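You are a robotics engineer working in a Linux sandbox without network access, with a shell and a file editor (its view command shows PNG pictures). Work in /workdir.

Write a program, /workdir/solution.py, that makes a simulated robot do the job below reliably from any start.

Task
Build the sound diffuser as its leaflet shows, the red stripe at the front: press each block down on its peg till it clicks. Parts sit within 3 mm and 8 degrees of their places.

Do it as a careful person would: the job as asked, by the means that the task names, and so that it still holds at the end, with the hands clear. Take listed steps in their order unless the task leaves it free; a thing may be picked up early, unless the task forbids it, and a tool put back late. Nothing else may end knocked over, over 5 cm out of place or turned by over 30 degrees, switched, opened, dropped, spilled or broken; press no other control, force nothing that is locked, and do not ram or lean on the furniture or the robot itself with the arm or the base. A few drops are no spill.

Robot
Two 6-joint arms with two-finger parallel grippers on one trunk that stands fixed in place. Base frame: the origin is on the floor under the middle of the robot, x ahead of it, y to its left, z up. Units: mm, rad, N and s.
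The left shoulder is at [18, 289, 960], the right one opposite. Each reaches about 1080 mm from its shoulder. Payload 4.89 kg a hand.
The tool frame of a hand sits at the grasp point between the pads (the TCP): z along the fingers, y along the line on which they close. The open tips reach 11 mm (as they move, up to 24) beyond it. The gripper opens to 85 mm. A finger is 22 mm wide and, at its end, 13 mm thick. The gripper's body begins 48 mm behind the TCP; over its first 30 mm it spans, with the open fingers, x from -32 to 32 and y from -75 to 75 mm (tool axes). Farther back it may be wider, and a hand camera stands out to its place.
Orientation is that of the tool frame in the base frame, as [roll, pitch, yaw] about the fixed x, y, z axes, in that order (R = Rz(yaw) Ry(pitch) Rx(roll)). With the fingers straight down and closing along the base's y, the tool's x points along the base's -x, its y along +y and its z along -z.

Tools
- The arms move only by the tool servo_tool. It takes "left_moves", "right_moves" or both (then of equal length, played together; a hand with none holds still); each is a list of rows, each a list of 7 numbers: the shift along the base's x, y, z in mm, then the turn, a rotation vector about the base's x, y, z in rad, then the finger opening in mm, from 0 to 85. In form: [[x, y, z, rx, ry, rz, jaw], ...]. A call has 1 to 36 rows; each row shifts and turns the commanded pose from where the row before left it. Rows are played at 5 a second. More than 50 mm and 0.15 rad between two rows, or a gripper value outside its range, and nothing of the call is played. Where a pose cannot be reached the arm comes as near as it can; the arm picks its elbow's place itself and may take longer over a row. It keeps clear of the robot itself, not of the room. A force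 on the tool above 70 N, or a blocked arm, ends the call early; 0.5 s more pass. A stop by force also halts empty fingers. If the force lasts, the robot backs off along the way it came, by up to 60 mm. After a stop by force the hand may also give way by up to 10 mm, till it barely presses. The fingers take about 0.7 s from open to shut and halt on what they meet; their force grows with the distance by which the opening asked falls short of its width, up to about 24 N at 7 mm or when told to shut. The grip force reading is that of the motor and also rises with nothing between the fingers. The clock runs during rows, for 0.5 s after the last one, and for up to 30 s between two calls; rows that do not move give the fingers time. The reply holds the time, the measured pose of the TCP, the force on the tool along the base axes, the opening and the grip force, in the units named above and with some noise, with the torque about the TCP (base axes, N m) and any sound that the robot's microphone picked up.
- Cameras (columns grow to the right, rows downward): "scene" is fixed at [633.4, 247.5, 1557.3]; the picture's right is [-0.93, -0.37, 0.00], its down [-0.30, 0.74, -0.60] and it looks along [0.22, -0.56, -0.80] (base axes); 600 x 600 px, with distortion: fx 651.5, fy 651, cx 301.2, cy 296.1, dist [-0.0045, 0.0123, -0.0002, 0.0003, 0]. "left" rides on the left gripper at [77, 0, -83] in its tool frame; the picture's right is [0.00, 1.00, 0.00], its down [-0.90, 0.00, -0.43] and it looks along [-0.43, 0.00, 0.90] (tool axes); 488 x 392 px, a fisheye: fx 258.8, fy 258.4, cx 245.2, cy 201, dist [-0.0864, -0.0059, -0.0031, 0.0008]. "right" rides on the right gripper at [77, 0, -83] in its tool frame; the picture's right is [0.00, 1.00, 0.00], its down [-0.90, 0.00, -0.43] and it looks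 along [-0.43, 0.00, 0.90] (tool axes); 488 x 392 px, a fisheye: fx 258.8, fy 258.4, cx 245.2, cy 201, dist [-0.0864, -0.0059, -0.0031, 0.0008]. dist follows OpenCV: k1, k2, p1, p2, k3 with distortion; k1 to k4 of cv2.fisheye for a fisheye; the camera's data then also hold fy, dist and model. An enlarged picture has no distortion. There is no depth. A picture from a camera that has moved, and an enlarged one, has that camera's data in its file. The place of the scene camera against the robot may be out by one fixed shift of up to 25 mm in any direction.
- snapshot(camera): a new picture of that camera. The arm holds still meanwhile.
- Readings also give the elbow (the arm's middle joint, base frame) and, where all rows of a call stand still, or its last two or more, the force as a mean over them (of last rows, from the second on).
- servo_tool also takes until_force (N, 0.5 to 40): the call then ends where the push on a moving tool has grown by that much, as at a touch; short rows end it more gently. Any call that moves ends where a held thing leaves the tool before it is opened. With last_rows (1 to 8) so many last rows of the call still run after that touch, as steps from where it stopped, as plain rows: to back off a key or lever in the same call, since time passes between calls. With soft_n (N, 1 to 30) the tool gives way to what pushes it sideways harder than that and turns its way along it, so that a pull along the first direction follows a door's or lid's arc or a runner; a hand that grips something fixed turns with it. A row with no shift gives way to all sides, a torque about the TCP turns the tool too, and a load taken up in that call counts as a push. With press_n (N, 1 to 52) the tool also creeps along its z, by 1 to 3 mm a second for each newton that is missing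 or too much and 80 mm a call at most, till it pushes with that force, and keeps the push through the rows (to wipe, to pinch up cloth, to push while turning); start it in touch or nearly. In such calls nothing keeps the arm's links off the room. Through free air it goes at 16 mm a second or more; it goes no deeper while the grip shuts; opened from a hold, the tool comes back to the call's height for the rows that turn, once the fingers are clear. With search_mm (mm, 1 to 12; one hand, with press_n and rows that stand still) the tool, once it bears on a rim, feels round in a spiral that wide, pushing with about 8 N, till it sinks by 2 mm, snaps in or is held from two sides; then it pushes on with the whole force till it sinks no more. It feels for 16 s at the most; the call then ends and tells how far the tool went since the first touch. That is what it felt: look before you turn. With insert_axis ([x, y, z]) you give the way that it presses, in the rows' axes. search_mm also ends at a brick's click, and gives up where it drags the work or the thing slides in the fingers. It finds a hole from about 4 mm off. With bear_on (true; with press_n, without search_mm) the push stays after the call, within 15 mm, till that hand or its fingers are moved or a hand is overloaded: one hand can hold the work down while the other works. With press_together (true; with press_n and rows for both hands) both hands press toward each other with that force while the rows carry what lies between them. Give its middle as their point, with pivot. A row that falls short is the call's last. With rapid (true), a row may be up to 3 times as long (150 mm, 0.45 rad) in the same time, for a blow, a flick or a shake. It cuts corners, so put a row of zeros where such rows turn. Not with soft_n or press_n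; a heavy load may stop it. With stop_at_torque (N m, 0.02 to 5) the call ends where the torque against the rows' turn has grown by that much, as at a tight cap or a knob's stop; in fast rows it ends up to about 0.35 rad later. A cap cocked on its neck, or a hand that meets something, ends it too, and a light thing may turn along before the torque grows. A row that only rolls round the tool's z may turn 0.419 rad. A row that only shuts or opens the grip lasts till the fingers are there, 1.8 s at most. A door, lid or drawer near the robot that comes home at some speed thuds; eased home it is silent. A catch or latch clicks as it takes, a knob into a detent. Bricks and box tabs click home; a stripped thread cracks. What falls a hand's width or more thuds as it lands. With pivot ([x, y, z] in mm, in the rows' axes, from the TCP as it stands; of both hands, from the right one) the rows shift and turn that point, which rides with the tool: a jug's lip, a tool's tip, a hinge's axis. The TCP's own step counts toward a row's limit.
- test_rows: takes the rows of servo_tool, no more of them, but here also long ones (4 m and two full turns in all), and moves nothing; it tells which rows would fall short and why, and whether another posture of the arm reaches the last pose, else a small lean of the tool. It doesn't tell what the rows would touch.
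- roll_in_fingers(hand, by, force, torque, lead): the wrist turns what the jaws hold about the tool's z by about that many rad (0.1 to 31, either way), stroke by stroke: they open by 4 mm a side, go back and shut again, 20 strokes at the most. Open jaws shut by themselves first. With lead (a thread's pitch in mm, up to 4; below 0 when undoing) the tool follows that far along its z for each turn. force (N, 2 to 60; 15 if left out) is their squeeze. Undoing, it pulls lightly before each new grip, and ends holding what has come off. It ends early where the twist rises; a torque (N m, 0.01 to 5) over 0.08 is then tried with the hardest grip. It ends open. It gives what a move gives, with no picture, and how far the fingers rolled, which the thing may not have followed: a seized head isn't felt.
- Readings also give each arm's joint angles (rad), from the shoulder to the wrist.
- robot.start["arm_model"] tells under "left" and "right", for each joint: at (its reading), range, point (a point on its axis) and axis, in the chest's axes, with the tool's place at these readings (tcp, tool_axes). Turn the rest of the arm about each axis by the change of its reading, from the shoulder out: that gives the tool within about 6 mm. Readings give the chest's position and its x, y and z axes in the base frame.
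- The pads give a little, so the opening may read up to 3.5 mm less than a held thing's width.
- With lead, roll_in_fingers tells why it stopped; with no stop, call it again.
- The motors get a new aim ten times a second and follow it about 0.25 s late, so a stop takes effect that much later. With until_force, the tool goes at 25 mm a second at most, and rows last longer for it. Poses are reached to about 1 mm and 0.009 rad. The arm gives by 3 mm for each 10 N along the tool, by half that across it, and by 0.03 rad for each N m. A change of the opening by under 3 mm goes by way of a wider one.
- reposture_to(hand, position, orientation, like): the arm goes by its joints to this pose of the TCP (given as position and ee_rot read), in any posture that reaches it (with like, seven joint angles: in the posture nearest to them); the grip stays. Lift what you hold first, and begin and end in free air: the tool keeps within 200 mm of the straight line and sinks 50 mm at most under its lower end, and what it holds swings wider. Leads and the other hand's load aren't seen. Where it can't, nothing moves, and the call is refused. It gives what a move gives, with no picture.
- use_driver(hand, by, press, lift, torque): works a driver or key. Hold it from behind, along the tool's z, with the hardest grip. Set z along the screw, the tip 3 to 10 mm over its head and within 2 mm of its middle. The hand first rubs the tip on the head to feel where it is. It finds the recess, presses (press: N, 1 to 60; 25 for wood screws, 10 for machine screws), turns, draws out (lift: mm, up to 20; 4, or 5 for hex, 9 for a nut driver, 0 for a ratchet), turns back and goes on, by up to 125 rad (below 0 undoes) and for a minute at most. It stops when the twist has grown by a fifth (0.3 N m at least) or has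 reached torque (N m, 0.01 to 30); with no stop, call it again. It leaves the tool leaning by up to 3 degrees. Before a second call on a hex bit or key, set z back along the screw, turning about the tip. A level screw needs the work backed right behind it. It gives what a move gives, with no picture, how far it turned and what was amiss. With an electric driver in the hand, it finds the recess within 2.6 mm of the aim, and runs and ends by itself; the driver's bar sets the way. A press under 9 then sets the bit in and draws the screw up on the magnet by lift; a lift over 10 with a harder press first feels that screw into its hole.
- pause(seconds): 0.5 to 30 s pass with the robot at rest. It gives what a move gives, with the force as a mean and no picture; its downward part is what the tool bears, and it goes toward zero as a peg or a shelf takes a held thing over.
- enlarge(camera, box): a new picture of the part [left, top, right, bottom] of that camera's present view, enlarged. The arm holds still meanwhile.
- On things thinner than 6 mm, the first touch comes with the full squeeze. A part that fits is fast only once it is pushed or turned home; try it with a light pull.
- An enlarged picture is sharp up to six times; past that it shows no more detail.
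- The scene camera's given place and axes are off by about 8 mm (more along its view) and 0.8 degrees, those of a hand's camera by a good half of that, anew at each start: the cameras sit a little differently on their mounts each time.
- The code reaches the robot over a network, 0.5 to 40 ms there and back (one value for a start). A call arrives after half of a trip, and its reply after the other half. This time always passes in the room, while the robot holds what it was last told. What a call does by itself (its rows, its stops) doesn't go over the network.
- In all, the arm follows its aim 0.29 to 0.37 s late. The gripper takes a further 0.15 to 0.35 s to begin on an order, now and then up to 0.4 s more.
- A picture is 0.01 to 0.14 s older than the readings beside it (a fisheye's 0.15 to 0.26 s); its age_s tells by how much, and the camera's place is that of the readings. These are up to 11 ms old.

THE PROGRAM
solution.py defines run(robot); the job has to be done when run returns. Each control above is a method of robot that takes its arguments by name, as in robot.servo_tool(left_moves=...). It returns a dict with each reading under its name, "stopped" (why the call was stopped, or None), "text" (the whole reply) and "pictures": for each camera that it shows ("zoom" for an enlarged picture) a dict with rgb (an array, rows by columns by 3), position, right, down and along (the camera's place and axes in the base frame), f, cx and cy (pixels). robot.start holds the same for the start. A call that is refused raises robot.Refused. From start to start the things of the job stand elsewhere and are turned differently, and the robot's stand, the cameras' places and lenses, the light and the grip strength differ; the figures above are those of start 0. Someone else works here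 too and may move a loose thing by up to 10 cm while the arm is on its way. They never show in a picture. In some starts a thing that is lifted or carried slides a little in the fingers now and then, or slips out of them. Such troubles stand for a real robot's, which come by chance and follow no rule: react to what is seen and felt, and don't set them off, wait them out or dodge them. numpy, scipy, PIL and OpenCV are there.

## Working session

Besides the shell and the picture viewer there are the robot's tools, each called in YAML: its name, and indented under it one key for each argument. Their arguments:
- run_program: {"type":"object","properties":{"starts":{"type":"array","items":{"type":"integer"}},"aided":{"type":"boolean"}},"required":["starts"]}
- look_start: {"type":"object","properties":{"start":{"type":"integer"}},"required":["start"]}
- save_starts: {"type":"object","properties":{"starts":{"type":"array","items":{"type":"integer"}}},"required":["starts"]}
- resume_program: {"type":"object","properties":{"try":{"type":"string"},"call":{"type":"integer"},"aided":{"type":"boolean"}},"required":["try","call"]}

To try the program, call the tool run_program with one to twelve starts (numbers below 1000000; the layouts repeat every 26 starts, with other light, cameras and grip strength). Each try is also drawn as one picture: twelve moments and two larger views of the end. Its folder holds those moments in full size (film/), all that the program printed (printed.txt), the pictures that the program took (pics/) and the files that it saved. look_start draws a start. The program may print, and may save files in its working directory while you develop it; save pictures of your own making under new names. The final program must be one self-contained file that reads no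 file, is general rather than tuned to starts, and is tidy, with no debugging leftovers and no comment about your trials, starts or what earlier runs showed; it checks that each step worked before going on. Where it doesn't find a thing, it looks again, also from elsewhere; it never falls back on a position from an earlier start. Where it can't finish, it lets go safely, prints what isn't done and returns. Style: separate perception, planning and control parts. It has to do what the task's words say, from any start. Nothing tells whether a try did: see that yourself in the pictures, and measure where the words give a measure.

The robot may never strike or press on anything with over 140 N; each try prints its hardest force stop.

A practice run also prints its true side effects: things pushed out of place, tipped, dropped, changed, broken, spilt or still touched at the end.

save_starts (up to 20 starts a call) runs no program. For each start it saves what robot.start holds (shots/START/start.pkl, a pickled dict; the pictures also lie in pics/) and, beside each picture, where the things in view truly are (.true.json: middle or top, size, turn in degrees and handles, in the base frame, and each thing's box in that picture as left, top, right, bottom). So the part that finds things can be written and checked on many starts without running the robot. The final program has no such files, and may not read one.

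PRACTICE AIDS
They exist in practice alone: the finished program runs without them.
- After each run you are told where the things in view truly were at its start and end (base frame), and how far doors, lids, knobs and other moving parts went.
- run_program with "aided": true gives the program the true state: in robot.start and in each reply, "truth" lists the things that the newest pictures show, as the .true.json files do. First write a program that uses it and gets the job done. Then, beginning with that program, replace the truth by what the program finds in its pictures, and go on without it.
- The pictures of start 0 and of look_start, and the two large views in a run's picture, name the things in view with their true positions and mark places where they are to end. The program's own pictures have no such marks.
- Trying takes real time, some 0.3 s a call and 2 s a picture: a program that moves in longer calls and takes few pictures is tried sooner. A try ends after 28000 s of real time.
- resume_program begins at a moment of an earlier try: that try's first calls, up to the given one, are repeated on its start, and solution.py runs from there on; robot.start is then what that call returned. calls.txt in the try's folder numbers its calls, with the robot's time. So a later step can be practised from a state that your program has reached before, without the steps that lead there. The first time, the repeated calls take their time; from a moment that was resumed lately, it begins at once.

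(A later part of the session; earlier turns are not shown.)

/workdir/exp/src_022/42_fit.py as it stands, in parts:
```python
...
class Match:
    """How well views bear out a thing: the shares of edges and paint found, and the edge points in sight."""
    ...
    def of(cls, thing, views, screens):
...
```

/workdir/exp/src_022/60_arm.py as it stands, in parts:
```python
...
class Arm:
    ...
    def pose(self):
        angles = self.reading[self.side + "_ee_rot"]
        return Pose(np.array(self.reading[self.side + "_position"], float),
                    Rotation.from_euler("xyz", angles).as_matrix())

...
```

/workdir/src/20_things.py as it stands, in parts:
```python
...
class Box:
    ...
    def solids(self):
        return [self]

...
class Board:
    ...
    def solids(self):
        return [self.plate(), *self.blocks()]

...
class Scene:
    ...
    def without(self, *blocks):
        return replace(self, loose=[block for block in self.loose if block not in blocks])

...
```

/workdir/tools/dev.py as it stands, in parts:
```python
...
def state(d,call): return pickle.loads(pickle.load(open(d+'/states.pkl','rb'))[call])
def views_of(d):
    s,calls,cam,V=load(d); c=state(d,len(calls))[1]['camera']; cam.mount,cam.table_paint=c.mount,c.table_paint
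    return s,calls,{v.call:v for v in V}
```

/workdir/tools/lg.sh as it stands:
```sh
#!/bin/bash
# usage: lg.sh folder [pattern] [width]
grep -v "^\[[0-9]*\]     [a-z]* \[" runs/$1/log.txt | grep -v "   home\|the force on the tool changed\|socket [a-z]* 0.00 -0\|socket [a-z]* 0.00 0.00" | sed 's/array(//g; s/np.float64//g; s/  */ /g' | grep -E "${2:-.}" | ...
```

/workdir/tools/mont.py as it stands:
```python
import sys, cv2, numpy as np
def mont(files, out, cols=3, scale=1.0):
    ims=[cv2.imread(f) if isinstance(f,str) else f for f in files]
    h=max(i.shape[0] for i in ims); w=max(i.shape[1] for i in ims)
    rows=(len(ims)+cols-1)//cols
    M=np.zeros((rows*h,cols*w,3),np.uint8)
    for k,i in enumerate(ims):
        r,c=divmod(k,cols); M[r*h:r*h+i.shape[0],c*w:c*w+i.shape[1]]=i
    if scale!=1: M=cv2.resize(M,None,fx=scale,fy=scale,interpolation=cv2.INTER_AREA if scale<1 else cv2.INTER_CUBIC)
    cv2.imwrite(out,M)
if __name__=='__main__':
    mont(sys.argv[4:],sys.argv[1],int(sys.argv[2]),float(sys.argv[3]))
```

run_program:
  starts: [26,27,28,29,30,31,32,33,34,35,36,37]

```text
start 26: the program ran to its end; ended at 704 s after 412 calls; force stops 0; side effects: none; picture: runs/024_start26/film.png
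truly, at the start (base frame, mm): grey diffuser board middle [812.0, -241.0, 756.0], turned -163.0 degrees; cream diffuser block middle [747.0, -90.0, 755.0], turned -51.0 degrees; cream diffuser block middle [777.0, -407.0, 755.0], turned -101.0 degrees; cream diffuser block middle [733.0, -3.0, 755.0], turned -5.0 degrees; orange diffuser block middle [703.0, -415.0, 767.0], turned 136.0 degrees; orange diffuser block middle [843.0, -90.0, 767.0], turned -102.0 degrees; orange diffuser block middle [829.0, -478.0, 767.0], turned -83.0 degrees; teal diffuser block middle [854.0, -26.0, 780.0], turned -81.0 degrees; teal diffuser block middle [841.0, -385.0, 780.0], turned -84.0 degrees; teal diffuser block middle [931.0, -91.0, 780.0], turned -86.0 degrees; brown diffuser block middle [959.0, -485.0, 792.0], turned -73.0 degrees; brown diffuser block middle [934.0, -21.0, 792.0], turned -99.0 degrees; brown diffuser block middle [892.0, -451.0, 792.0], turned -83.0 degrees; address label middle [792.0, 125.0, 815.0], turned -90.0 degrees; label feeder middle [836.0, 125.0, 777.0], turned -90.0 degrees
truly, at the end (base frame, mm): grey diffuser board middle [812.0, -241.0, 756.0], turned -90.0 degrees; cream diffuser block middle [859.0, -221.0, 773.0], turned -91.0 degrees; cream diffuser block middle [818.0, -261.0, 773.0], turned -90.0 degrees; cream diffuser block middle [777.0, -179.0, 773.0], turned -91.0 degrees; orange diffuser block middle [858.0, -302.0, 786.0], turned 89.0 degrees; orange diffuser block middle [777.0, -261.0, 786.0], turned 179.0 degrees; orange diffuser block middle [818.0, -180.0, 786.0], turned -90.0 degrees; teal diffuser block middle [859.0, -180.0, 798.0], turned -90.0 degrees; teal diffuser block middle [818.0, -302.0, 798.0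], turned -90.0 degrees; teal diffuser block middle [777.0, -220.0, 798.0], turned 0.0 degrees; brown diffuser block middle [818.0, -220.0, 811.0], turned -91.0 degrees; brown diffuser block middle [777.0, -302.0, 811.0], turned -90.0 degrees; brown diffuser block middle [859.0, -261.0, 811.0], turned -91.0 degrees; diffuser leaflet middle [1115.0, -180.0, 873.0], turned -96.0 degrees; address label middle [792.0, 125.0, 815.0], turned -90.0 degrees; label feeder middle [836.0, 125.0, 777.0], turned -90.0 degrees
truly, parts that move: teal mailer front wall turns from 90 (shut) to 0 (open) degrees: 0 at the start, 0 to 0 on the way, 0 at the end; teal mailer right inner wall turns from 90 (shut) to 0 (open) degrees: 0 at the start, 0 to 0 on the way, 0 at the end
Looking again: the fingers did not close on what they were to grip.
Done: all blocks sit on their pegs as the leaflet shows, with the red stripe at the front.

start 27: the program ran to its end; ended at 593 s after 335 calls; force stops 0; side effects: none; picture: runs/024_start27/film.png
truly, at the start (base frame, mm): grey diffuser board middle [776.0, -244.0, 756.0], turned -92.0 degrees; cream diffuser block middle [657.0, -95.0, 755.0], turned -100.0 degrees; cream diffuser block middle [713.0, -489.0, 755.0], turned -93.0 degrees; cream diffuser block middle [699.0, -26.0, 755.0], turned -85.0 degrees; orange diffuser block middle [670.0, -384.0, 767.0], turned -79.0 degrees; orange diffuser block middle [781.0, -104.0, 767.0], turned -84.0 degrees; orange diffuser block middle [863.0, -457.0, 767.0], turned -95.0 degrees; teal diffuser block middle [783.0, -2.0, 780.0], turned -113.0 degrees; teal diffuser block middle [764.0, -408.0, 780.0], turned 108.0 degrees; teal diffuser block middle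 [928.0, -130.0, 780.0], turned -7.0 degrees; brown diffuser block middle [974.0, -384.0, 792.0], turned -56.0 degrees; brown diffuser block middle [853.0, -30.0, 792.0], turned -139.0 degrees; brown diffuser block middle [855.0, -395.0, 792.0], turned -110.0 degrees; address label middle [742.0, 125.0, 815.0], turned -90.0 degrees; label feeder middle [786.0, 125.0, 777.0], turned -90.0 degrees; teal mailer right inner wall middle [753.0, 261.0, 741.0], turned to 0.0 degrees (shut 90.0, open 0.0)
truly, at the end (base frame, mm): grey diffuser board middle [776.0, -243.0, 756.0], turned -92.0 degrees; cream diffuser block middle [743.0, -181.0, 773.0], turned -92.0 degrees; cream diffuser block middle [823.0, -224.0, 773.0], turned -92.0 degrees; cream diffuser block middle [781.0, -264.0, 773.0], turned -92.0 degrees; orange diffuser block middle [784.0, -182.0, 786.0], turned -92.0 degrees; orange diffuser block middle [740.0, -263.0, 786.0], turned -92.0 degrees; orange diffuser block middle [821.0, -306.0, 786.0], turned 88.0 degrees; teal diffuser block middle [825.0, -184.0, 798.0], turned -92.0 degrees; teal diffuser block middle [780.0, -305.0, 798.0], turned 88.0 degrees; teal diffuser block middle [742.0, -222.0, 798.0], turned 88.0 degrees; brown diffuser block middle [783.0, -223.0, 811.0], turned -92.0 degrees; brown diffuser block middle [822.0, -265.0, 811.0], turned 178.0 degrees; brown diffuser block middle [739.0, -303.0, 811.0], turned -92.0 degrees; diffuser leaflet middle [1132.0, -148.0, 873.0], turned -90.0 degrees; address label middle [742.0, 125.0, 815.0], turned -90.0 degrees; teal mailer front wall middle [668.0, 450.0, 741.0], turned to 0.0 degrees (shut 90.0, open 0.0)
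truly, parts that move: teal mailer right inner wall turns from 90 (shut) to 0 (open) degrees: 0 at the start, 0 to 0 on the way, 0 at the end; teal mailer front wall turns from 90 (shut) to 0 (open) degrees: 0 at the start, 0 to 0 on the way, 0 at the end; teal mailer right front ear turns from 90 (shut) to 0 (open) degrees: -0 at the start, -0 to -0 on the way, -0 at the end; teal mailer left front ear turns from 90 (shut) to 0 (open) degrees: -0 at the start, -0 to -0 on the way, -0 at the end
Looking again: the fingers did not close on what they were to grip.
Done: all blocks sit on their pegs as the leaflet shows, with the red stripe at the front.

start 28: the program ran to its end; ended at 645 s after 360 calls; force stops 0; side effects: none; picture: runs/024_start28/film.png
truly, at the start (base frame, mm): grey diffuser board middle [736.0, -362.0, 756.0], turned -11.0 degrees; cream diffuser block middle [709.0, -195.0, 755.0], turned 17.0 degrees; cream diffuser block middle [638.0, -566.0, 755.0], turned -93.0 degrees; cream diffuser block middle [686.0, -88.0, 755.0], turned -112.0 degrees; orange diffuser block middle [703.0, -510.0, 767.0], turned -94.0 degrees; orange diffuser block middle [822.0, -199.0, 767.0], turned -52.0 degrees; orange diffuser block middle [765.0, -545.0, 767.0], turned 89.0 degrees; teal diffuser block middle [754.0, -124.0, 780.0], turned -95.0 degrees; teal diffuser block middle [891.0, -443.0, 780.0], turned 166.0 degrees; teal diffuser block middle [900.0, -182.0, 780.0], turned -108.0 degrees; brown diffuser block middle [857.0, -584.0, 792.0], turned -101.0 degrees; brown diffuser block middle [846.0, -77.0, 792.0], turned -100.0 degrees; brown diffuser block middle [881.0, -514.0, 792.0], turned -101.0 degrees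; address label middle [742.0, 25.0, 815.0], turned -90.0 degrees; label feeder middle [786.0, 25.0, 777.0], turned -90.0 degrees; teal mailer right inner wall middle [753.0, 161.0, 741.0], turned to 0.0 degrees (shut 90.0, open 0.0)
truly, at the end (base frame, mm): grey diffuser board middle [747.0, -362.0, 756.0], turned -89.0 degrees; cream diffuser block middle [711.0, -302.0, 773.0], turned 2.0 degrees; cream diffuser block middle [794.0, -341.0, 773.0], turned -89.0 degrees; cream diffuser block middle [754.0, -382.0, 773.0], turned -89.0 degrees; orange diffuser block middle [752.0, -301.0, 786.0], turned -89.0 degrees; orange diffuser block middle [796.0, -422.0, 786.0], turned -89.0 degrees; orange diffuser block middle [713.0, -383.0, 786.0], turned 91.0 degrees; teal diffuser block middle [793.0, -300.0, 798.0], turned -89.0 degrees; teal diffuser block middle [712.0, -342.0, 798.0], turned 1.0 degrees; teal diffuser block middle [755.0, -423.0, 798.0], turned -89.0 degrees; brown diffuser block middle [795.0, -381.0, 811.0], turned -89.0 degrees; brown diffuser block middle [714.0, -424.0, 811.0], turned -89.0 degrees; brown diffuser block middle [753.0, -342.0, 811.0], turned -89.0 degrees; diffuser leaflet middle [1091.0, -304.0, 873.0], turned -104.0 degrees; teal mailer front wall middle [668.0, 350.0, 741.0], turned to 0.0 degrees (shut 90.0, open 0.0); teal mailer left front ear middle [669.0, 459.0, 741.0], turned to -0.0 degrees (shut 90.0, open 0.0)
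truly, parts that move: teal mailer right inner wall turns from 90 (shut) to 0 (open) degrees: 0 at the start, 0 to 0 on the way, 0 at the end; teal mailer front wall turns from 90 (shut) to 0 (open) degrees: 0 at the start, 0 to 0 on the way, 0 at the end; teal mailer left front ear turns from 90 (shut) to 0 (open) degrees: -0 at the start, -0 to -0 on the way, -0 at the end; teal mailer right front ear turns from 90 (shut) to 0 (open) degrees: -0 at the start, -0 to -0 on the way, -0 at the end
Looking again: a block does not sit in the fingers as it should.
Done: all blocks sit on their pegs as the leaflet shows, with the red stripe at the front.

start 29: the program ran to its end; ended at 557 s after 323 calls; force stops 0; side effects: none; picture: runs/024_start29/film.png
truly, at the start (base frame, mm): grey diffuser board middle [780.0, -311.0, 756.0], turned -177.0 degrees; cream diffuser block middle [782.0, -138.0, 755.0], turned -66.0 degrees; cream diffuser block middle [631.0, -488.0, 755.0], turned -107.0 degrees; cream diffuser block middle [670.0, -119.0, 755.0], turned 75.0 degrees; orange diffuser block middle [726.0, -453.0, 767.0], turned -118.0 degrees; orange diffuser block middle [865.0, -111.0, 767.0], turned -79.0 degrees; orange diffuser block middle [796.0, -550.0, 767.0], turned -54.0 degrees; teal diffuser block middle [777.0, -48.0, 780.0], turned -87.0 degrees; teal diffuser block middle [821.0, -462.0, 780.0], turned -110.0 degrees; teal diffuser block middle [881.0, -188.0, 780.0], turned -90.0 degrees; brown diffuser block middle [899.0, -541.0, 792.0], turned 75.0 degrees; brown diffuser block middle [870.0, -29.0, 792.0], turned -129.0 degrees; brown diffuser block middle [899.0, -470.0, 792.0], turned -91.0 degrees; address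 label middle [742.0, 75.0, 815.0], turned -90.0 degrees; label feeder middle [786.0, 75.0, 777.0], turned -90.0 degrees; teal mailer right inner wall middle [753.0, 211.0, 741.0], turned to 0.0 degrees (shut 90.0, open 0.0)
truly, at the end (base frame, mm): grey diffuser board middle [769.0, -301.0, 756.0], turned -91.0 degrees; cream diffuser block middle [736.0, -239.0, 773.0], turned -1.0 degrees; cream diffuser block middle [816.0, -282.0, 773.0], turned -91.0 degrees; cream diffuser block middle [775.0, -322.0, 773.0], turned 89.0 degrees; orange diffuser block middle [734.0, -321.0, 786.0], turned -91.0 degrees; orange diffuser block middle [815.0, -363.0, 786.0], turned 179.0 degrees; orange diffuser block middle [776.0, -240.0, 786.0], turned -1.0 degrees; teal diffuser block middle [735.0, -280.0, 798.0], turned -1.0 degrees; teal diffuser block middle [817.0, -241.0, 798.0], turned -91.0 degrees; teal diffuser block middle [774.0, -363.0, 798.0], turned -91.0 degrees; brown diffuser block middle [816.0, -323.0, 811.0], turned 89.0 degrees; brown diffuser block middle [733.0, -362.0, 811.0], turned 179.0 degrees; brown diffuser block middle [776.0, -281.0, 811.0], turned -91.0 degrees; diffuser leaflet middle [1053.0, -206.0, 873.0], turned -90.0 degrees; teal mailer front wall middle [668.0, 400.0, 741.0], turned to 0.0 degrees (shut 90.0, open 0.0); address label middle [742.0, 75.0, 815.0], turned -90.0 degrees
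truly, parts that move: teal mailer right inner wall turns from 90 (shut) to 0 (open) degrees: 0 at the start, 0 to 0 on the way, 0 at the end; teal mailer front wall turns from 90 (shut) to 0 (open) degrees: 0 at the start, 0 to 0 on the way, 0 at the end; teal mailer left front ear turns from 90 (shut) to 0 (open) degrees: -0 at the start, -0 to -0 on the way, -0 at the end; teal mailer right front ear turns from 90 (shut) to 0 (open) degrees: -0 at the start, -0 to -0 on the way, -0 at the end
Done: all blocks sit on their pegs as the leaflet shows, with the red stripe at the front.

start 30: the program ran to its end; ended at 578 s after 328 calls; force stops 0; side effects: none; picture: runs/024_start30/film.png
truly, at the start (base frame, mm): grey diffuser board middle [968.0, -262.0, 756.0], turned -88.0 degrees; cream diffuser block middle [714.0, -100.0, 755.0], turned 38.0 degrees; cream diffuser block middle [799.0, -463.0, 755.0], turned -102.0 degrees; cream diffuser block middle [713.0, 12.0, 755.0], turned -93.0 degrees; orange diffuser block middle [733.0, -389.0, 767.0], turned -58.0 degrees; orange diffuser block middle [831.0, -137.0, 767.0], turned -86.0 degrees; orange diffuser block middle [883.0, -473.0, 767.0], turned 7.0 degrees; teal diffuser block middle [822.0, -27.0, 780.0], turned -108.0 degrees; teal diffuser block middle [750.0, -318.0, 780.0], turned -105.0 degrees; teal diffuser block middle [818.0, -203.0, 780.0], turned -54.0 degrees; brown diffuser block middle [825.0, -342.0, 792.0], turned -48.0 degrees; brown diffuser block middle [1011.0, -87.0, 792.0], turned -75.0 degrees; brown diffuser block middle [946.0, -435.0, 792.0], turned -89.0 degrees; address label middle [792.0, 125.0, 815.0], turned -90.0 degrees; label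 feeder middle [836.0, 125.0, 777.0], turned -90.0 degrees; teal mailer right inner wall middle [803.0, 261.0, 741.0], turned to 0.0 degrees (shut 90.0, open 0.0)
truly, at the end (base frame, mm): grey diffuser board middle [970.0, -262.0, 756.0], turned -88.0 degrees; cream diffuser block middle [933.0, -202.0, 773.0], turned 3.0 degrees; cream diffuser block middle [976.0, -282.0, 773.0], turned -88.0 degrees; cream diffuser block middle [1016.0, -240.0, 773.0], turned -88.0 degrees; orange diffuser block middle [973.0, -201.0, 786.0], turned -87.0 degrees; orange diffuser block middle [1019.0, -321.0, 786.0], turned -178.0 degrees; orange diffuser block middle [936.0, -284.0, 786.0], turned 2.0 degrees; teal diffuser block middle [934.0, -243.0, 798.0], turned -88.0 degrees; teal diffuser block middle [978.0, -323.0, 798.0], turned -88.0 degrees; teal diffuser block middle [1014.0, -199.0, 798.0], turned -88.0 degrees; brown diffuser block middle [975.0, -241.0, 811.0], turned 2.0 degrees; brown diffuser block middle [1017.0, -281.0, 811.0], turned -88.0 degrees; brown diffuser block middle [937.0, -324.0, 811.0], turned -87.0 degrees; diffuser leaflet middle [1187.0, -297.0, 873.0], turned -92.0 degrees; teal mailer front wall middle [718.0, 450.0, 741.0], turned to 0.0 degrees (shut 90.0, open 0.0); teal mailer right front ear middle [719.0, 341.0, 741.0], turned to -0.0 degrees (shut 90.0, open 0.0)
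truly, parts that move: teal mailer right inner wall turns from 90 (shut) to 0 (open) degrees: 0 at the start, 0 to 0 on the way, 0 at the end; teal mailer front wall turns from 90 (shut) to 0 (open) degrees: 0 at the start, 0 to 0 on the way, 0 at the end; teal mailer right front ear turns from 90 (shut) to 0 (open) degrees: -0 at the start, -0 to -0 on the way, -0 at the end
Done: all blocks sit on their pegs as the leaflet shows, with the red stripe at the front.

start 31: the program ran to its end; ended at 390 s after 126 calls; force stops 0; side effects: none; picture: runs/024_start31/film.png
truly, at the start (base frame, mm): grey diffuser board middle [949.0, -262.0, 756.0], turned 94.0 degrees; cream diffuser block middle [720.0, -160.0, 755.0], turned -78.0 degrees; cream diffuser block middle [738.0, -470.0, 755.0], turned -117.0 degrees; cream diffuser block middle [748.0, -82.0, 755.0], turned -68.0 degrees; orange diffuser block middle [719.0, -343.0, 767.0], turned -102.0 degrees; orange diffuser block middle [840.0, -93.0, 767.0], turned -42.0 degrees; orange diffuser block middle [924.0, -483.0, 767.0], turned -71.0 degrees; teal diffuser block middle [812.0, -5.0, 780.0], turned -80.0 degrees; teal diffuser block middle [808.0, -364.0, 780.0], turned -96.0 degrees; teal diffuser block middle [789.0, -227.0, 780.0], turned -98.0 degrees; brown diffuser block middle [1002.0, -484.0, 792.0], turned -68.0 degrees; brown diffuser block middle [905.0, -3.0, 792.0], turned -117.0 degrees; brown diffuser block middle [929.0, -411.0, 792.0], turned -112.0 degrees; address label middle [792.0, 125.0, 815.0], turned -90.0 degrees; label feeder middle [836.0, 125.0, 777.0], turned -90.0 degrees
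truly, at the end (base frame, mm): grey diffuser board middle [948.0, -256.0, 756.0], turned -91.0 degrees; cream diffuser block middle [720.0, -160.0, 755.0], turned -78.0 degrees; cream diffuser block middle [738.0, -470.0, 755.0], turned -117.0 degrees; cream diffuser block middle [748.0, -82.0, 755.0], turned -68.0 degrees; orange diffuser block middle [719.0, -343.0, 767.0], turned -102.0 degrees; orange diffuser block middle [840.0, -93.0, 767.0], turned -42.0 degrees; orange diffuser block middle [924.0, -483.0, 767.0], turned -71.0 degrees; teal diffuser block middle [812.0, -5.0, 780.0], turned -80.0 degrees; teal diffuser block middle [808.0, -364.0, 780.0], turned -96.0 degrees; teal diffuser block middle [789.0, -227.0, 780.0], turned -98.0 degrees; brown diffuser block middle [1002.0, -484.0, 792.0], turned -68.0 degrees; brown diffuser block middle [905.0, -3.0, 792.0], turned -117.0 degrees; brown diffuser block middle [929.0, -411.0, 792.0], turned -112.0 degrees; address label middle [792.0, 125.0, 815.0], turned -90.0 degrees; label feeder middle [836.0, 125.0, 777.0], turned -90.0 degrees; teal mailer front wall middle [718.0, 450.0, 741.0], turned to 0.0 degrees (shut 90.0, open 0.0)
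truly, parts that move: teal mailer front wall turns from 90 (shut) to 0 (open) degrees: 0 at the start, 0 to 0 on the way, 0 at the end; teal mailer right front ear turns from 90 (shut) to 0 (open) degrees: -0 at the start, -0 to -0 on the way, -0 at the end; teal mailer right inner wall turns from 90 (shut) to 0 (open) degrees: 0 at the start, 0 to 0 on the way, 0 at the end
Looking again: a block has been moved.
Looking again: a block has been moved.
Not done: a block has been moved. 0 of 12 blocks are on their pegs.

start 32: the program ran to its end; ended at 627 s after 342 calls; force stops 0; side effects: none; picture: runs/024_start32/film.png
truly, at the start (base frame, mm): grey diffuser board middle [807.0, -312.0, 756.0], turned 173.0 degrees; cream diffuser block middle [692.0, -177.0, 755.0], turned -98.0 degrees; cream diffuser block middle [769.0, -533.0, 755.0], turned 108.0 degrees; cream diffuser block middle [691.0, -83.0, 755.0], turned -98.0 degrees; orange diffuser block middle [740.0, -467.0, 767.0], turned -99.0 degrees; orange diffuser block middle [956.0, -256.0, 767.0], turned -90.0 degrees; orange diffuser block middle [889.0, -552.0, 767.0], turned -89.0 degrees; teal diffuser block middle [849.0, -76.0, 780.0], turned -55.0 degrees; teal diffuser block middle [833.0, -456.0, 780.0], turned -83.0 degrees; teal diffuser block middle [925.0, -138.0, 780.0], turned 71.0 degrees; brown diffuser block middle [964.0, -534.0, 792.0], turned -94.0 degrees; brown diffuser block middle [941.0, -30.0, 792.0], turned -120.0 degrees; brown diffuser block middle [924.0, -460.0, 792.0], turned -72.0 degrees; address label middle [792.0, 75.0, 815.0], turned -90.0 degrees; label feeder middle [836.0, 75.0, 777.0], turned -90.0 degrees; teal mailer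 right inner wall middle [803.0, 211.0, 741.0], turned to 0.0 degrees (shut 90.0, open 0.0)
truly, at the end (base frame, mm): grey diffuser board middle [811.0, -303.0, 756.0], turned -91.0 degrees; cream diffuser block middle [858.0, -283.0, 773.0], turned -90.0 degrees; cream diffuser block middle [777.0, -241.0, 773.0], turned 179.0 degrees; cream diffuser block middle [817.0, -323.0, 773.0], turned -91.0 degrees; orange diffuser block middle [776.0, -323.0, 786.0], turned -91.0 degrees; orange diffuser block middle [818.0, -242.0, 786.0], turned -91.0 degrees; orange diffuser block middle [858.0, -365.0, 786.0], turned -90.0 degrees; teal diffuser block middle [859.0, -242.0, 798.0], turned -91.0 degrees; teal diffuser block middle [817.0, -364.0, 798.0], turned -91.0 degrees; teal diffuser block middle [777.0, -282.0, 798.0], turned 180.0 degrees; brown diffuser block middle [858.0, -324.0, 811.0], turned -91.0 degrees; brown diffuser block middle [776.0, -364.0, 811.0], turned 180.0 degrees; brown diffuser block middle [818.0, -283.0, 811.0], turned -91.0 degrees; diffuser leaflet middle [1167.0, -313.0, 873.0], turned -105.0 degrees; address label middle [792.0, 75.0, 815.0], turned -90.0 degrees; label feeder middle [836.0, 75.0, 777.0], turned -90.0 degrees
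truly, parts that move: teal mailer right inner wall turns from 90 (shut) to 0 (open) degrees: 0 at the start, 0 to 0 on the way, 0 at the end; teal mailer front wall turns from 90 (shut) to 0 (open) degrees: 0 at the start, 0 to 0 on the way, 0 at the end
Done: all blocks sit on their pegs as the leaflet shows, with the red stripe at the front.

start 33: the program ran to its end; ended at 730 s after 414 calls; force stops 0; side effects: none; picture: runs/024_start33/film.png
truly, at the start (base frame, mm): grey diffuser board middle [946.0, -318.0, 756.0], turned 176.0 degrees; cream diffuser block middle [728.0, -246.0, 755.0], turned -67.0 degrees; cream diffuser block middle [729.0, -505.0, 755.0], turned -95.0 degrees; cream diffuser block middle [698.0, -142.0, 755.0], turned -124.0 degrees; orange diffuser block middle [784.0, -410.0, 767.0], turned -113.0 degrees; orange diffuser block middle [806.0, -162.0, 767.0], turned -96.0 degrees; orange diffuser block middle [810.0, -523.0, 767.0], turned 136.0 degrees; teal diffuser block middle [839.0, -80.0, 780.0], turned -87.0 degrees; teal diffuser block middle [708.0, -341.0, 780.0], turned -117.0 degrees; teal diffuser block middle [929.0, -185.0, 780.0], turned -118.0 degrees; brown diffuser block middle [1003.0, -520.0, 792.0], turned -113.0 degrees; brown diffuser block middle [929.0, -41.0, 792.0], turned -114.0 degrees; brown diffuser block middle [910.0, -477.0, 792.0], turned -174.0 degrees; address label middle [792.0, 75.0, 815.0], turned -90.0 degrees; label feeder middle [836.0, 75.0, 777.0], turned -90.0 degrees; teal mailer right inner wall middle [803.0, 211.0, 741.0], turned to 0.0 degrees (shut 90.0, open 0.0)
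truly, at the end (base frame, mm): grey diffuser board middle [905.0, -361.0, 756.0], turned -90.0 degrees; cream diffuser block middle [911.0, -382.0, 773.0], turned -90.0 degrees; cream diffuser block middle [871.0, -300.0, 773.0], turned -90.0 degrees; cream diffuser block middle [952.0, -341.0, 773.0], turned 180.0 degrees; orange diffuser block middle [870.0, -382.0, 786.0], turned -90.0 degrees; orange diffuser block middle [952.0, -423.0, 786.0], turned 180.0 degrees; orange diffuser block middle [912.0, -300.0, 786.0], turned 180.0 degrees; teal diffuser block middle [911.0, -423.0, 798.0], turned -90.0 degrees; teal diffuser block middle [871.0, -341.0, 798.0], turned 180.0 degrees; teal diffuser block middle [952.0, -300.0, 798.0], turned -90.0 degrees; brown diffuser block middle [870.0, -422.0, 811.0], turned -90.0 degrees; brown diffuser block middle [952.0, -382.0, 811.0], turned -90.0 degrees; brown diffuser block middle [911.0, -341.0, 811.0], turned -180.0 degrees; diffuser leaflet middle [1187.0, -345.0, 873.0], turned -82.0 degrees; teal mailer front wall middle [718.0, 400.0, 741.0], turned to 0.0 degrees (shut 90.0, open 0.0)
truly, parts that move: teal mailer right inner wall turns from 90 (shut) to 0 (open) degrees: 0 at the start, 0 to 0 on the way, 0 at the end; teal mailer front wall turns from 90 (shut) to 0 (open) degrees: 0 at the start, 0 to 0 on the way, 0 at the end
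Looking again: the board is not where it was.
Done: all blocks sit on their pegs as the leaflet shows, with the red stripe at the front.

start 34: the program ran to its end; ended at 680 s after 372 calls; force stops 0; side effects: none; picture: runs/024_start34/film.png
truly, at the start (base frame, mm): grey diffuser board middle [781.0, -305.0, 756.0], turned 175.0 degrees; cream diffuser block middle [698.0, -156.0, 755.0], turned -111.0 degrees; cream diffuser block middle [720.0, -488.0, 755.0], turned -92.0 degrees; cream diffuser block middle [687.0, -52.0, 755.0], turned -110.0 degrees; orange diffuser block middle [661.0, -445.0, 767.0], turned -95.0 degrees; orange diffuser block middle [774.0, -170.0, 767.0], turned -67.0 degrees; orange diffuser block middle [775.0, -547.0, 767.0], turned -85.0 degrees; teal diffuser block middle [762.0, -58.0, 780.0], turned -102.0 degrees; teal diffuser block middle [789.0, -457.0, 780.0], turned 169.0 degrees; teal diffuser block middle [891.0, -163.0, 780.0], turned 168.0 degrees; brown diffuser block middle [919.0, -510.0, 792.0], turned -77.0 degrees; brown diffuser block middle [873.0, -83.0, 792.0], turned -77.0 degrees; brown diffuser block middle [870.0, -446.0, 792.0], turned -8.0 degrees; address label middle [742.0, 75.0, 815.0], turned -90.0 degrees; label feeder middle [786.0, 75.0, 777.0], turned -90.0 degrees; teal mailer right inner wall middle [753.0, 211.0, 741.0], turned to 0.0 degrees (shut 90.0, open 0.0)
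truly, at the end (base frame, mm): grey diffuser board middle [780.0, -297.0, 756.0], turned -91.0 degrees; cream diffuser block middle [827.0, -278.0, 773.0], turned 179.0 degrees; cream diffuser block middle [786.0, -318.0, 773.0], turned -91.0 degrees; cream diffuser block middle [747.0, -235.0, 773.0], turned -91.0 degrees; orange diffuser block middle [745.0, -317.0, 786.0], turned -91.0 degrees; orange diffuser block middle [788.0, -236.0, 786.0], turned -91.0 degrees; orange diffuser block middle [825.0, -359.0, 786.0], turned -92.0 degrees; teal diffuser block middle [828.0, -237.0, 798.0], turned -91.0 degrees; teal diffuser block middle [785.0, -358.0, 798.0], turned 179.0 degrees; teal diffuser block middle [746.0, -276.0, 798.0], turned 179.0 degrees; brown diffuser block middle [787.0, -277.0, 811.0], turned -91.0 degrees; brown diffuser block middle [744.0, -357.0, 811.0], turned -91.0 degrees; brown diffuser block middle [826.0, -319.0, 811.0], turned -1.0 degrees; diffuser leaflet middle [1108.0, -179.0, 873.0], turned -107.0 degrees; teal mailer front wall middle [668.0, 400.0, 741.0], turned to 0.0 degrees (shut 90.0, open 0.0); address label middle [742.0, 75.0, 815.0], turned -90.0 degrees
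truly, parts that move: teal mailer right inner wall turns from 90 (shut) to 0 (open) degrees: 0 at the start, 0 to 0 on the way, 0 at the end; teal mailer front wall turns from 90 (shut) to 0 (open) degrees: 0 at the start, 0 to 0 on the way, 0 at the end; teal mailer left front ear turns from 90 (shut) to 0 (open) degrees: -0 at the start, -0 to -0 on the way, -0 at the end; teal mailer right front ear turns from 90 (shut) to 0 (open) degrees: -0 at the start, -0 to -0 on the way, -0 at the end
Done: all blocks sit on their pegs as the leaflet shows, with the red stripe at the front.

start 35: the program ran to its end; ended at 647 s after 342 calls; force stops 0; side effects: none; picture: runs/024_start35/film.png
truly, at the start (base frame, mm): grey diffuser board middle [745.0, -246.0, 756.0], turned -10.0 degrees; cream diffuser block middle [671.0, -80.0, 755.0], turned -80.0 degrees; cream diffuser block middle [634.0, -478.0, 755.0], turned -96.0 degrees; cream diffuser block middle [693.0, -11.0, 755.0], turned -91.0 degrees; orange diffuser block middle [669.0, -411.0, 767.0], turned -92.0 degrees; orange diffuser block middle [766.0, -76.0, 767.0], turned -98.0 degrees; orange diffuser block middle [786.0, -467.0, 767.0], turned -98.0 degrees; teal diffuser block middle [768.0, 3.0, 780.0], turned -126.0 degrees; teal diffuser block middle [848.0, -400.0, 780.0], turned -97.0 degrees; teal diffuser block middle [867.0, -91.0, 780.0], turned -101.0 degrees; brown diffuser block middle [974.0, -389.0, 792.0], turned -111.0 degrees; brown diffuser block middle [891.0, -11.0, 792.0], turned -19.0 degrees; brown diffuser block middle [848.0, -470.0, 792.0], turned -79.0 degrees; address label middle [742.0, 125.0, 815.0], turned -90.0 degrees; label feeder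 middle [786.0, 125.0, 777.0], turned -90.0 degrees; teal mailer right inner wall middle [753.0, 261.0, 741.0], turned to 0.0 degrees (shut 90.0, open 0.0)
truly, at the end (base frame, mm): grey diffuser board middle [746.0, -248.0, 756.0], turned -88.0 degrees; cream diffuser block middle [792.0, -226.0, 773.0], turned -178.0 degrees; cream diffuser block middle [753.0, -268.0, 773.0], turned 2.0 degrees; cream diffuser block middle [709.0, -188.0, 773.0], turned -88.0 degrees; orange diffuser block middle [795.0, -308.0, 786.0], turned -88.0 degrees; orange diffuser block middle [750.0, -186.0, 786.0], turned -179.0 degrees; orange diffuser block middle [712.0, -269.0, 786.0], turned -88.0 degrees; teal diffuser block middle [754.0, -309.0, 798.0], turned -178.0 degrees; teal diffuser block middle [711.0, -228.0, 798.0], turned 92.0 degrees; teal diffuser block middle [791.0, -185.0, 798.0], turned -178.0 degrees; brown diffuser block middle [751.0, -227.0, 811.0], turned -88.0 degrees; brown diffuser block middle [713.0, -310.0, 811.0], turned 2.0 degrees; brown diffuser block middle [793.0, -267.0, 811.0], turned -88.0 degrees; diffuser leaflet middle [1109.0, -124.0, 873.0], turned -95.0 degrees; address label middle [742.0, 125.0, 815.0], turned -90.0 degrees; teal mailer front wall middle [668.0, 450.0, 741.0], turned to 0.0 degrees (shut 90.0, open 0.0)
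truly, parts that move: teal mailer right inner wall turns from 90 (shut) to 0 (open) degrees: 0 at the start, 0 to 0 on the way, 0 at the end; teal mailer front wall turns from 90 (shut) to 0 (open) degrees: 0 at the start, 0 to 0 on the way, 0 at the end; teal mailer right front ear turns from 90 (shut) to 0 (open) degrees: -0 at the start, -0 to -0 on the way, -0 at the end; teal mailer left front ear turns from 90 (shut) to 0 (open) degrees: -0 at the start, -0 to -0 on the way, -0 at the end
Done: all blocks sit on their pegs as the leaflet shows, with the red stripe at the front.

start 36: the program ran to its end; ended at 568 s after 330 calls; force stops 0; side effects: none; picture: runs/024_start36/film.png
truly, at the start (base frame, mm): grey diffuser board middle [865.0, -234.0, 756.0], turned -10.0 degrees; cream diffuser block middle [698.0, -86.0, 755.0], turned -76.0 degrees; cream diffuser block middle [641.0, -477.0, 755.0], turned -92.0 degrees; cream diffuser block middle [630.0, -11.0, 755.0], turned -84.0 degrees; orange diffuser block middle [667.0, -364.0, 767.0], turned -120.0 degrees; orange diffuser block middle [660.0, -166.0, 767.0], turned -115.0 degrees; orange diffuser block middle [847.0, -470.0, 767.0], turned -114.0 degrees; teal diffuser block middle [761.0, -31.0, 780.0], turned -87.0 degrees; teal diffuser block middle [763.0, -404.0, 780.0], turned -57.0 degrees; teal diffuser block middle [821.0, -28.0, 780.0], turned -95.0 degrees; brown diffuser block middle [955.0, -489.0, 792.0], turned -83.0 degrees; brown diffuser block middle [936.0, -63.0, 792.0], turned -80.0 degrees; brown diffuser block middle [858.0, -395.0, 792.0], turned 142.0 degrees; address label middle [742.0, 125.0, 815.0], turned -90.0 degrees; label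 feeder middle [786.0, 125.0, 777.0], turned -90.0 degrees; teal mailer right inner wall middle [753.0, 261.0, 741.0], turned to 0.0 degrees (shut 90.0, open 0.0)
truly, at the end (base frame, mm): grey diffuser board middle [863.0, -232.0, 756.0], turned -89.0 degrees; cream diffuser block middle [869.0, -253.0, 773.0], turned -89.0 degrees; cream diffuser block middle [909.0, -211.0, 773.0], turned -88.0 degrees; cream diffuser block middle [826.0, -172.0, 773.0], turned -89.0 degrees; orange diffuser block middle [828.0, -253.0, 786.0], turned -89.0 degrees; orange diffuser block middle [911.0, -292.0, 786.0], turned -89.0 degrees; orange diffuser block middle [867.0, -171.0, 786.0], turned -178.0 degrees; teal diffuser block middle [870.0, -293.0, 798.0], turned -88.0 degrees; teal diffuser block middle [908.0, -170.0, 798.0], turned -89.0 degrees; teal diffuser block middle [827.0, -213.0, 798.0], turned 2.0 degrees; brown diffuser block middle [910.0, -252.0, 811.0], turned -89.0 degrees; brown diffuser block middle [868.0, -212.0, 811.0], turned -89.0 degrees; brown diffuser block middle [829.0, -294.0, 811.0], turned -179.0 degrees; diffuser leaflet middle [1161.0, -197.0, 873.0], turned -91.0 degrees; teal mailer front wall middle [668.0, 450.0, 741.0], turned to 0.0 degrees (shut 90.0, open 0.0); teal mailer right front ear middle [669.0, 341.0, 741.0], turned to -0.0 degrees (shut 90.0, open 0.0)
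truly, parts that move: teal mailer right inner wall turns from 90 (shut) to 0 (open) degrees: 0 at the start, 0 to 0 on the way, 0 at the end; teal mailer front wall turns from 90 (shut) to 0 (open) degrees: 0 at the start, 0 to 0 on the way, 0 at the end; teal mailer right front ear turns from 90 (shut) to 0 (open) degrees: -0 at the start, -0 to -0 on the way, -0 at the end; teal mailer left front ear turns from 90 (shut) to 0 (open) degrees: -0 at the start, -0 to -0 on the way, -0 at the end
Done: all blocks sit on their pegs as the leaflet shows, with the red stripe at the front.

start 37: the program ran to its end; ended at 623 s after 349 calls; force stops 0; side effects: none; picture: runs/024_start37/film.png
truly, at the start (base frame, mm): grey diffuser board middle [760.0, -187.0, 756.0], turned -92.0 degrees; cream diffuser block middle [740.0, -35.0, 755.0], turned -107.0 degrees; cream diffuser block middle [720.0, -390.0, 755.0], turned -114.0 degrees; cream diffuser block middle [706.0, 71.0, 755.0], turned -69.0 degrees; orange diffuser block middle [623.0, -305.0, 767.0], turned -88.0 degrees; orange diffuser block middle [911.0, -76.0, 767.0], turned -63.0 degrees; orange diffuser block middle [790.0, -409.0, 767.0], turned -84.0 degrees; teal diffuser block middle [775.0, 69.0, 780.0], turned -7.0 degrees; teal diffuser block middle [905.0, -254.0, 780.0], turned -120.0 degrees; teal diffuser block middle [916.0, -179.0, 780.0], turned -119.0 degrees; brown diffuser block middle [933.0, -376.0, 792.0], turned -102.0 degrees; brown diffuser block middle [853.0, 61.0, 792.0], turned -93.0 degrees; brown diffuser block middle [855.0, -380.0, 792.0], turned -57.0 degrees; address label middle [742.0, 175.0, 815.0], turned -90.0 degrees; label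 feeder middle [786.0, 175.0, 777.0], turned -90.0 degrees
truly, at the end (base frame, mm): grey diffuser board middle [758.0, -189.0, 756.0], turned -91.0 degrees; cream diffuser block middle [806.0, -169.0, 773.0], turned -91.0 degrees; cream diffuser block middle [764.0, -209.0, 773.0], turned -91.0 degrees; cream diffuser block middle [725.0, -127.0, 773.0], turned 179.0 degrees; orange diffuser block middle [804.0, -251.0, 786.0], turned -91.0 degrees; orange diffuser block middle [766.0, -128.0, 786.0], turned -91.0 degrees; orange diffuser block middle [723.0, -208.0, 786.0], turned -92.0 degrees; teal diffuser block middle [763.0, -250.0, 798.0], turned -1.0 degrees; teal diffuser block middle [807.0, -128.0, 798.0], turned -91.0 degrees; teal diffuser block middle [724.0, -167.0, 798.0], turned -1.0 degrees; brown diffuser block middle [805.0, -210.0, 811.0], turned -91.0 degrees; brown diffuser block middle [765.0, -168.0, 811.0], turned -92.0 degrees; brown diffuser block middle [722.0, -249.0, 811.0], turned -91.0 degrees; diffuser leaflet middle [1106.0, -188.0, 873.0], turned -80.0 degrees; address label middle [742.0, 175.0, 815.0], turned -90.0 degrees; teal mailer right front ear middle [669.0, 391.0, 741.0], turned to -0.0 degrees (shut 90.0, open 0.0)
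truly, parts that move: teal mailer right front ear turns from 90 (shut) to 0 (open) degrees: -0 at the start, -0 to -0 on the way, -0 at the end; teal mailer front wall turns from 90 (shut) to 0 (open) degrees: 0 at the start, 0 to 0 on the way, 0 at the end; teal mailer right inner wall turns from 90 (shut) to 0 (open) degrees: 0 at the start, 0 to 0 on the way, 0 at the end
Done: all blocks sit on their pegs as the leaflet shows, with the red stripe at the front.
```

```bash
cd /workdir; tools/lg.sh 024_start31 "others|take|TROUBLE|stock|close|found|board \(" 170; for s in 26 27 28 33; do echo == $s; tools/lg.sh 024_start$s . 150 | grep -B5 -A3 TROUBLE | grep -v suspect; done; echo; for s in $(seq 26 37); do echo $s $(grep -a "others" runs/024_start$s/log.txt | grep -ao "\[M([0-9.]* [0-9.]* [0-9]*" | cut -c4- | sort -n | head -2 | tr '\n' ';') $(tools/lg.sh 024_start$s "real|fasten"); done
```

```text
[21] board ([ 948.53, -261.91, 756.9 ]), (94.43878782007295), [ 77.96, 2.54, -76.58]), M(0.86 0.95 1766))
[27] close cream [ 720.63 -158.9 753.9 ] 1.00 3 M(0.70 1.00 276)
[29] close cream [1112.84 258.11 779.16] -0.89 1 M(0.65 0.94 99)
[35] close cream [1102.42 -371.71 758.9 ] 0.00 3 M(0.41 0.75 195)
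[41] close brown [1002.45 -483.82 791.4 ] 1.00 3 M(0.94 0.96 476)
[53] stock 12 0 [ 948.84 -262.01 756.9 ] []
[53] found 12 [834.24 126.05 776.4 ] [1088.42 -300.76 738.9 ] True
[56] others [M(0.76 0.99 56), M(0.77 1.00 56)]
[71] others [M(0.62 0.97 61), M(0.69 0.88 92)]
[83] take cream [ 720.03 -159.08 753.9 ] [ 0.21 -0.03 0. ] M(0.93 1.00 78)
[83] others [M(0.44 1.00 45), M(0.74 1.00 99)]
[83] TROUBLE a block has been moved
[102] close cream [ 720.07 -159.4 754.94] 1.00 3 M(0.89 1.00 276)
[102] stock 12 0 [ 948.98 -255.21 756.9 ] []
[104] take cream [ 719.57 -159.29 754.94] [-0.5 0.11 0. ] M(0.89 1.00 78)
[104] others [M(0.42 1.00 52), M(0.73 1.00 99)]
[104] TROUBLE a block has been moved
[123] close cream [ 720.52 -159.24 753.9 ] 1.00 3 M(0.80 1.00 276)
[123] stock 12 0 [ 949.14 -255.35 756.9 ] []
[125] take cream [ 720.11 -159.34 753.9 ] [-0.41 -0.1 0. ] M(0.90 1.00 78)
[125] others [M(0.47 1.00 44), M(0.76 1.00 99)]
[125] TROUBLE a block has been moved
== 26
[129] heard snap
[129] press [-0.1 -0.66 0.73] [-0.4 0. -0.5]
[135] take orange [ 703.8 -415.54 767.97] [ 0.73 -1.45 0. ] M(1.00 1.00 94)
[135] others [M(0.69 1.00 41), M(0.89 0.66 66)]
[135] move tilt 0.00 58.0 (2, 3)
[141] TROUBLE the fingers did not close on what they were to grip
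[155] relocate M(0.92 0.97 3010)
[155] stock 9 3 [ 812.15 -241.03 758.47] []
[157] take orange [ 783.66 -411.59 767.97] [0.31 0.51 0. ] M(1.00 1.00 94)
== 27
[63] heard snap
[63] press [-0.23 0.01 0.8 ] [-0.8 -0.8 0.7]
[69] take cream [656.81 -94.12 754.25] [-0.45 0.09 0. ] M(0.91 1.00 78)
[69] others [M(0.88 0.65 101), M(0.96 0.92 67)]
[69] move tilt 0.00 58.0 (0, 0)
[75] TROUBLE the fingers did not close on what they were to grip
[89] relocate M(0.90 0.95 2368)
[89] stock 10 2 [ 775.92 -243.45 757.25] []
[91] take cream [703.4 -25.38 754.25] [0.31 0.2 0. ] M(0.81 1.00 78)
== 28
[81] take cream [685.94 -87.26 755.87] [-0.31 -0.3 0. ] M(0.98 0.99 78)
[81] others [M(0.78 0.95 91), M(0.88 0.74 91)]
[81] move tilt 0.80 58.0 (1, 2)
[87] held [-0.76 -0.54 1.15] [ 1.83 24.13 -1.27] M(0.99 0.99 55)
[89] held [-0.19 0.03 -0.43] [ -3.03 -25.8 -1.81] M(0.51 0.99 55)
[89] TROUBLE a block does not sit in the fingers as it should
[91] held [-0.19 0.06 -0.54] [ -2.24 -24. -0.15] M(0.71 1.00 55)
[93] left [678.9 -84.7 768.8] [0.2 0.1 0.7]
[109] relocate M(0.88 0.96 2018)
== 33
[51] board [-0.15 0.26 0. ] -0.6 M(0.90 0.95 383)
[52] others [M(0.66 0.56 109), M(0.81 0.98 113)]
[57] turn 29 tilt 0.01 [ 20. -13.26 23.48] 94 [ 0.55 -2.31 1.47] 53.4
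[58] turned True [-0.75 0.64 0.27] [0.0, -0.16, -0.19] [ 0.24 -0.25 0.35] [ 0. -0.59 2.37] 53.4
[62] board [ 3.08 -6.24 0. ] -82.0 M(0.39 0.28 396)
[62] TROUBLE the board is not where it was
[75] relocate M(0.48 0.22 2491)
[75] stock 12 0 [ 904.25 -361.53 758.52] []
[77] board [ 0.08 -0.42 0. ] -2.6 M(0.88 0.96 373)

26 0.69 1.00 41;0.72 0.93 78; [412] fastenings 12 [412] real 1040 cpu 94
27 0.80 0.81 119;0.85 1.00 99; [335] fastenings 12 [335] real 905 cpu 78
28 0.78 0.95 91;0.79 1.00 90; [360] fastenings 12 [360] real 970 cpu 80
29 0.76 1.00 73;0.79 0.91 107; [323] fastenings 12 [323] real 874 cpu 72
30 0.81 0.95 169;0.83 0.95 174; [328] fastenings 12 [328] real 876 cpu 68
31 0.42 1.00 52;0.44 1.00 45; [126] fastenings 0 [126] real 715 cpu 187
32 0.69 0.72 116;0.74 0.93 174; [342] fastenings 12 [342] real 968 cpu 99
33 0.66 0.56 109;0.71 1.00 59; [414] fastenings 12 [414] real 1066 cpu 109
34 0.72 1.00 58;0.74 1.00 83; [372] fastenings 12 [372] real 1035 cpu 112
35 0.78 0.69 91;0.79 0.94 94; [342] fastenings 12 [342] real 998 cpu 102
36 0.58 0.92 55;0.78 1.00 44; [330] fastenings 12 [330] real 870 cpu 70
37 0.58 0.99 56;0.74 0.87 74; [349] fastenings 12 [349] real 975 cpu 104
```

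```bash
cd /workdir; cat > exp/t21.py <<'E'
exec(open('/workdir/tools/dev.py').read())
d='runs/024_start31'; s,calls,V=views_of(d); print(sorted(V))
sc=state(d,83)[0]['scene']
ims=[]
for c in (4,6,83,23,25,27):
    v=V[c]; im=v.rgb[...,::-1].astype('uint8'); im=cv2.resize(im,(560,int(560*im.shape[0]/im.shape[1])),interpolation=cv2.INTER_CUBIC)[:450]; ims.append(im)
cv2.imwrite('view/a.png',np.vstack([np.hstack(ims[:3]),np.hstack(ims[3:])]))
for b in sc.loose:
    if b.colour=='cream': print(b.pose.p,[(c,Match.of(b,[V[c]],sc.without(b).solids())) for c in (4,6,8,11,13,83,23,25,27) if c in V])
E
python3 exp/t21.py
```

```text
[3, 5, 7, 9, 11, 13, 15, 17, 19, 21, 23, 25, 27, 29, 31, 33, 35, 37, 39, 41, 43, 45, 47, 49, 51, 53, 55, 56, 67, 70, 71, 81, 83, 86, 88, 90, 92, 94, 96, 98, 100, 102, 104, 107, 109, 111, 113, 115, 117, 119, 121, 123, 125]Traceback (most recent call last):
  File "/workdir/exp/t21.py", line 6, in <module>
    v=V[c]; im=v.rgb[...,::-1].astype('uint8'); im=cv2.resize(im,(560,int(560*im.shape[0]/im.shape[1])),interpolation=cv2.INTER_CUBIC)[:450]; ims.append(im)
      ~^^^
KeyError: 4
```

View /workdir/view/a.png

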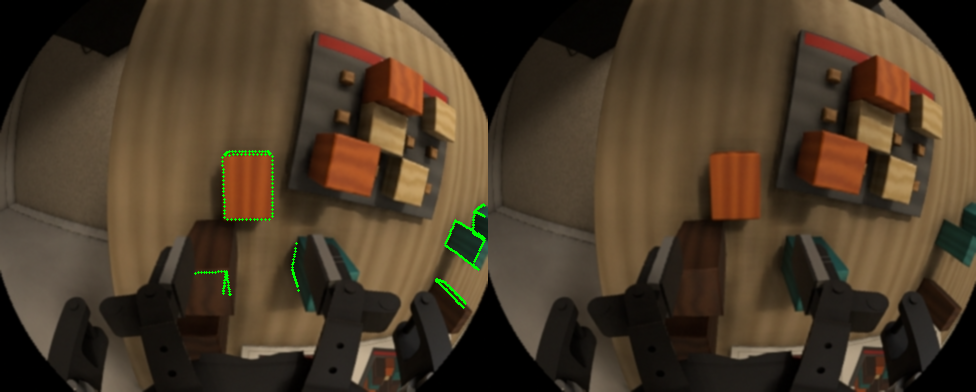

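```bash
cd /workdir; sed -i 's/(4,6,83,23,25,27)/(5,7,83,23,25,27)/; s/(4,6,8,11,13,83,23,25,27)/(3,5,7,9,11,13,83,23,25,27)/; s/print(sorted(V))//' exp/t21.py; python3 exp/t21.py
```

```text
[747.97 -80.87 753.9 ] [(3, M(0.72 1.00 98)), (5, M(0.83 0.99 99)), (7, M(0.85 1.00 99)), (9, M(0.72 1.00 44)), (11, M(0.89 1.00 61)), (13, M(0.00 0.00 0)), (83, M(0.71 1.00 85)), (23, M(0.72 0.99 74)), (25, M(0.81 0.99 95)), (27, M(0.60 1.00 25))]
[ 738.28 -469.52  753.9 ] [(3, M(0.99 1.00 99)), (5, M(0.92 1.00 99)), (7, M(0.62 1.00 68)), (9, M(0.00 0.00 0)), (11, M(0.00 0.00 0)), (13, M(0.00 0.00 0)), (83, M(0.44 1.00 45)), (23, M(0.00 0.00 0)), (25, M(0.00 0.00 0)), (27, M(0.00 0.00 0))]
[ 719.83 -159.04  753.9 ] [(3, M(0.73 1.00 99)), (5, M(0.78 1.00 99)), (7, M(0.76 1.00 99)), (9, M(0.00 0.00 0)), (11, M(0.00 0.00 0)), (13, M(0.00 0.00 0)), (83, M(0.89 1.00 78)), (23, M(0.73 0.99 99)), (25, M(0.82 1.00 99)), (27, M(0.31 1.00 78))]
```

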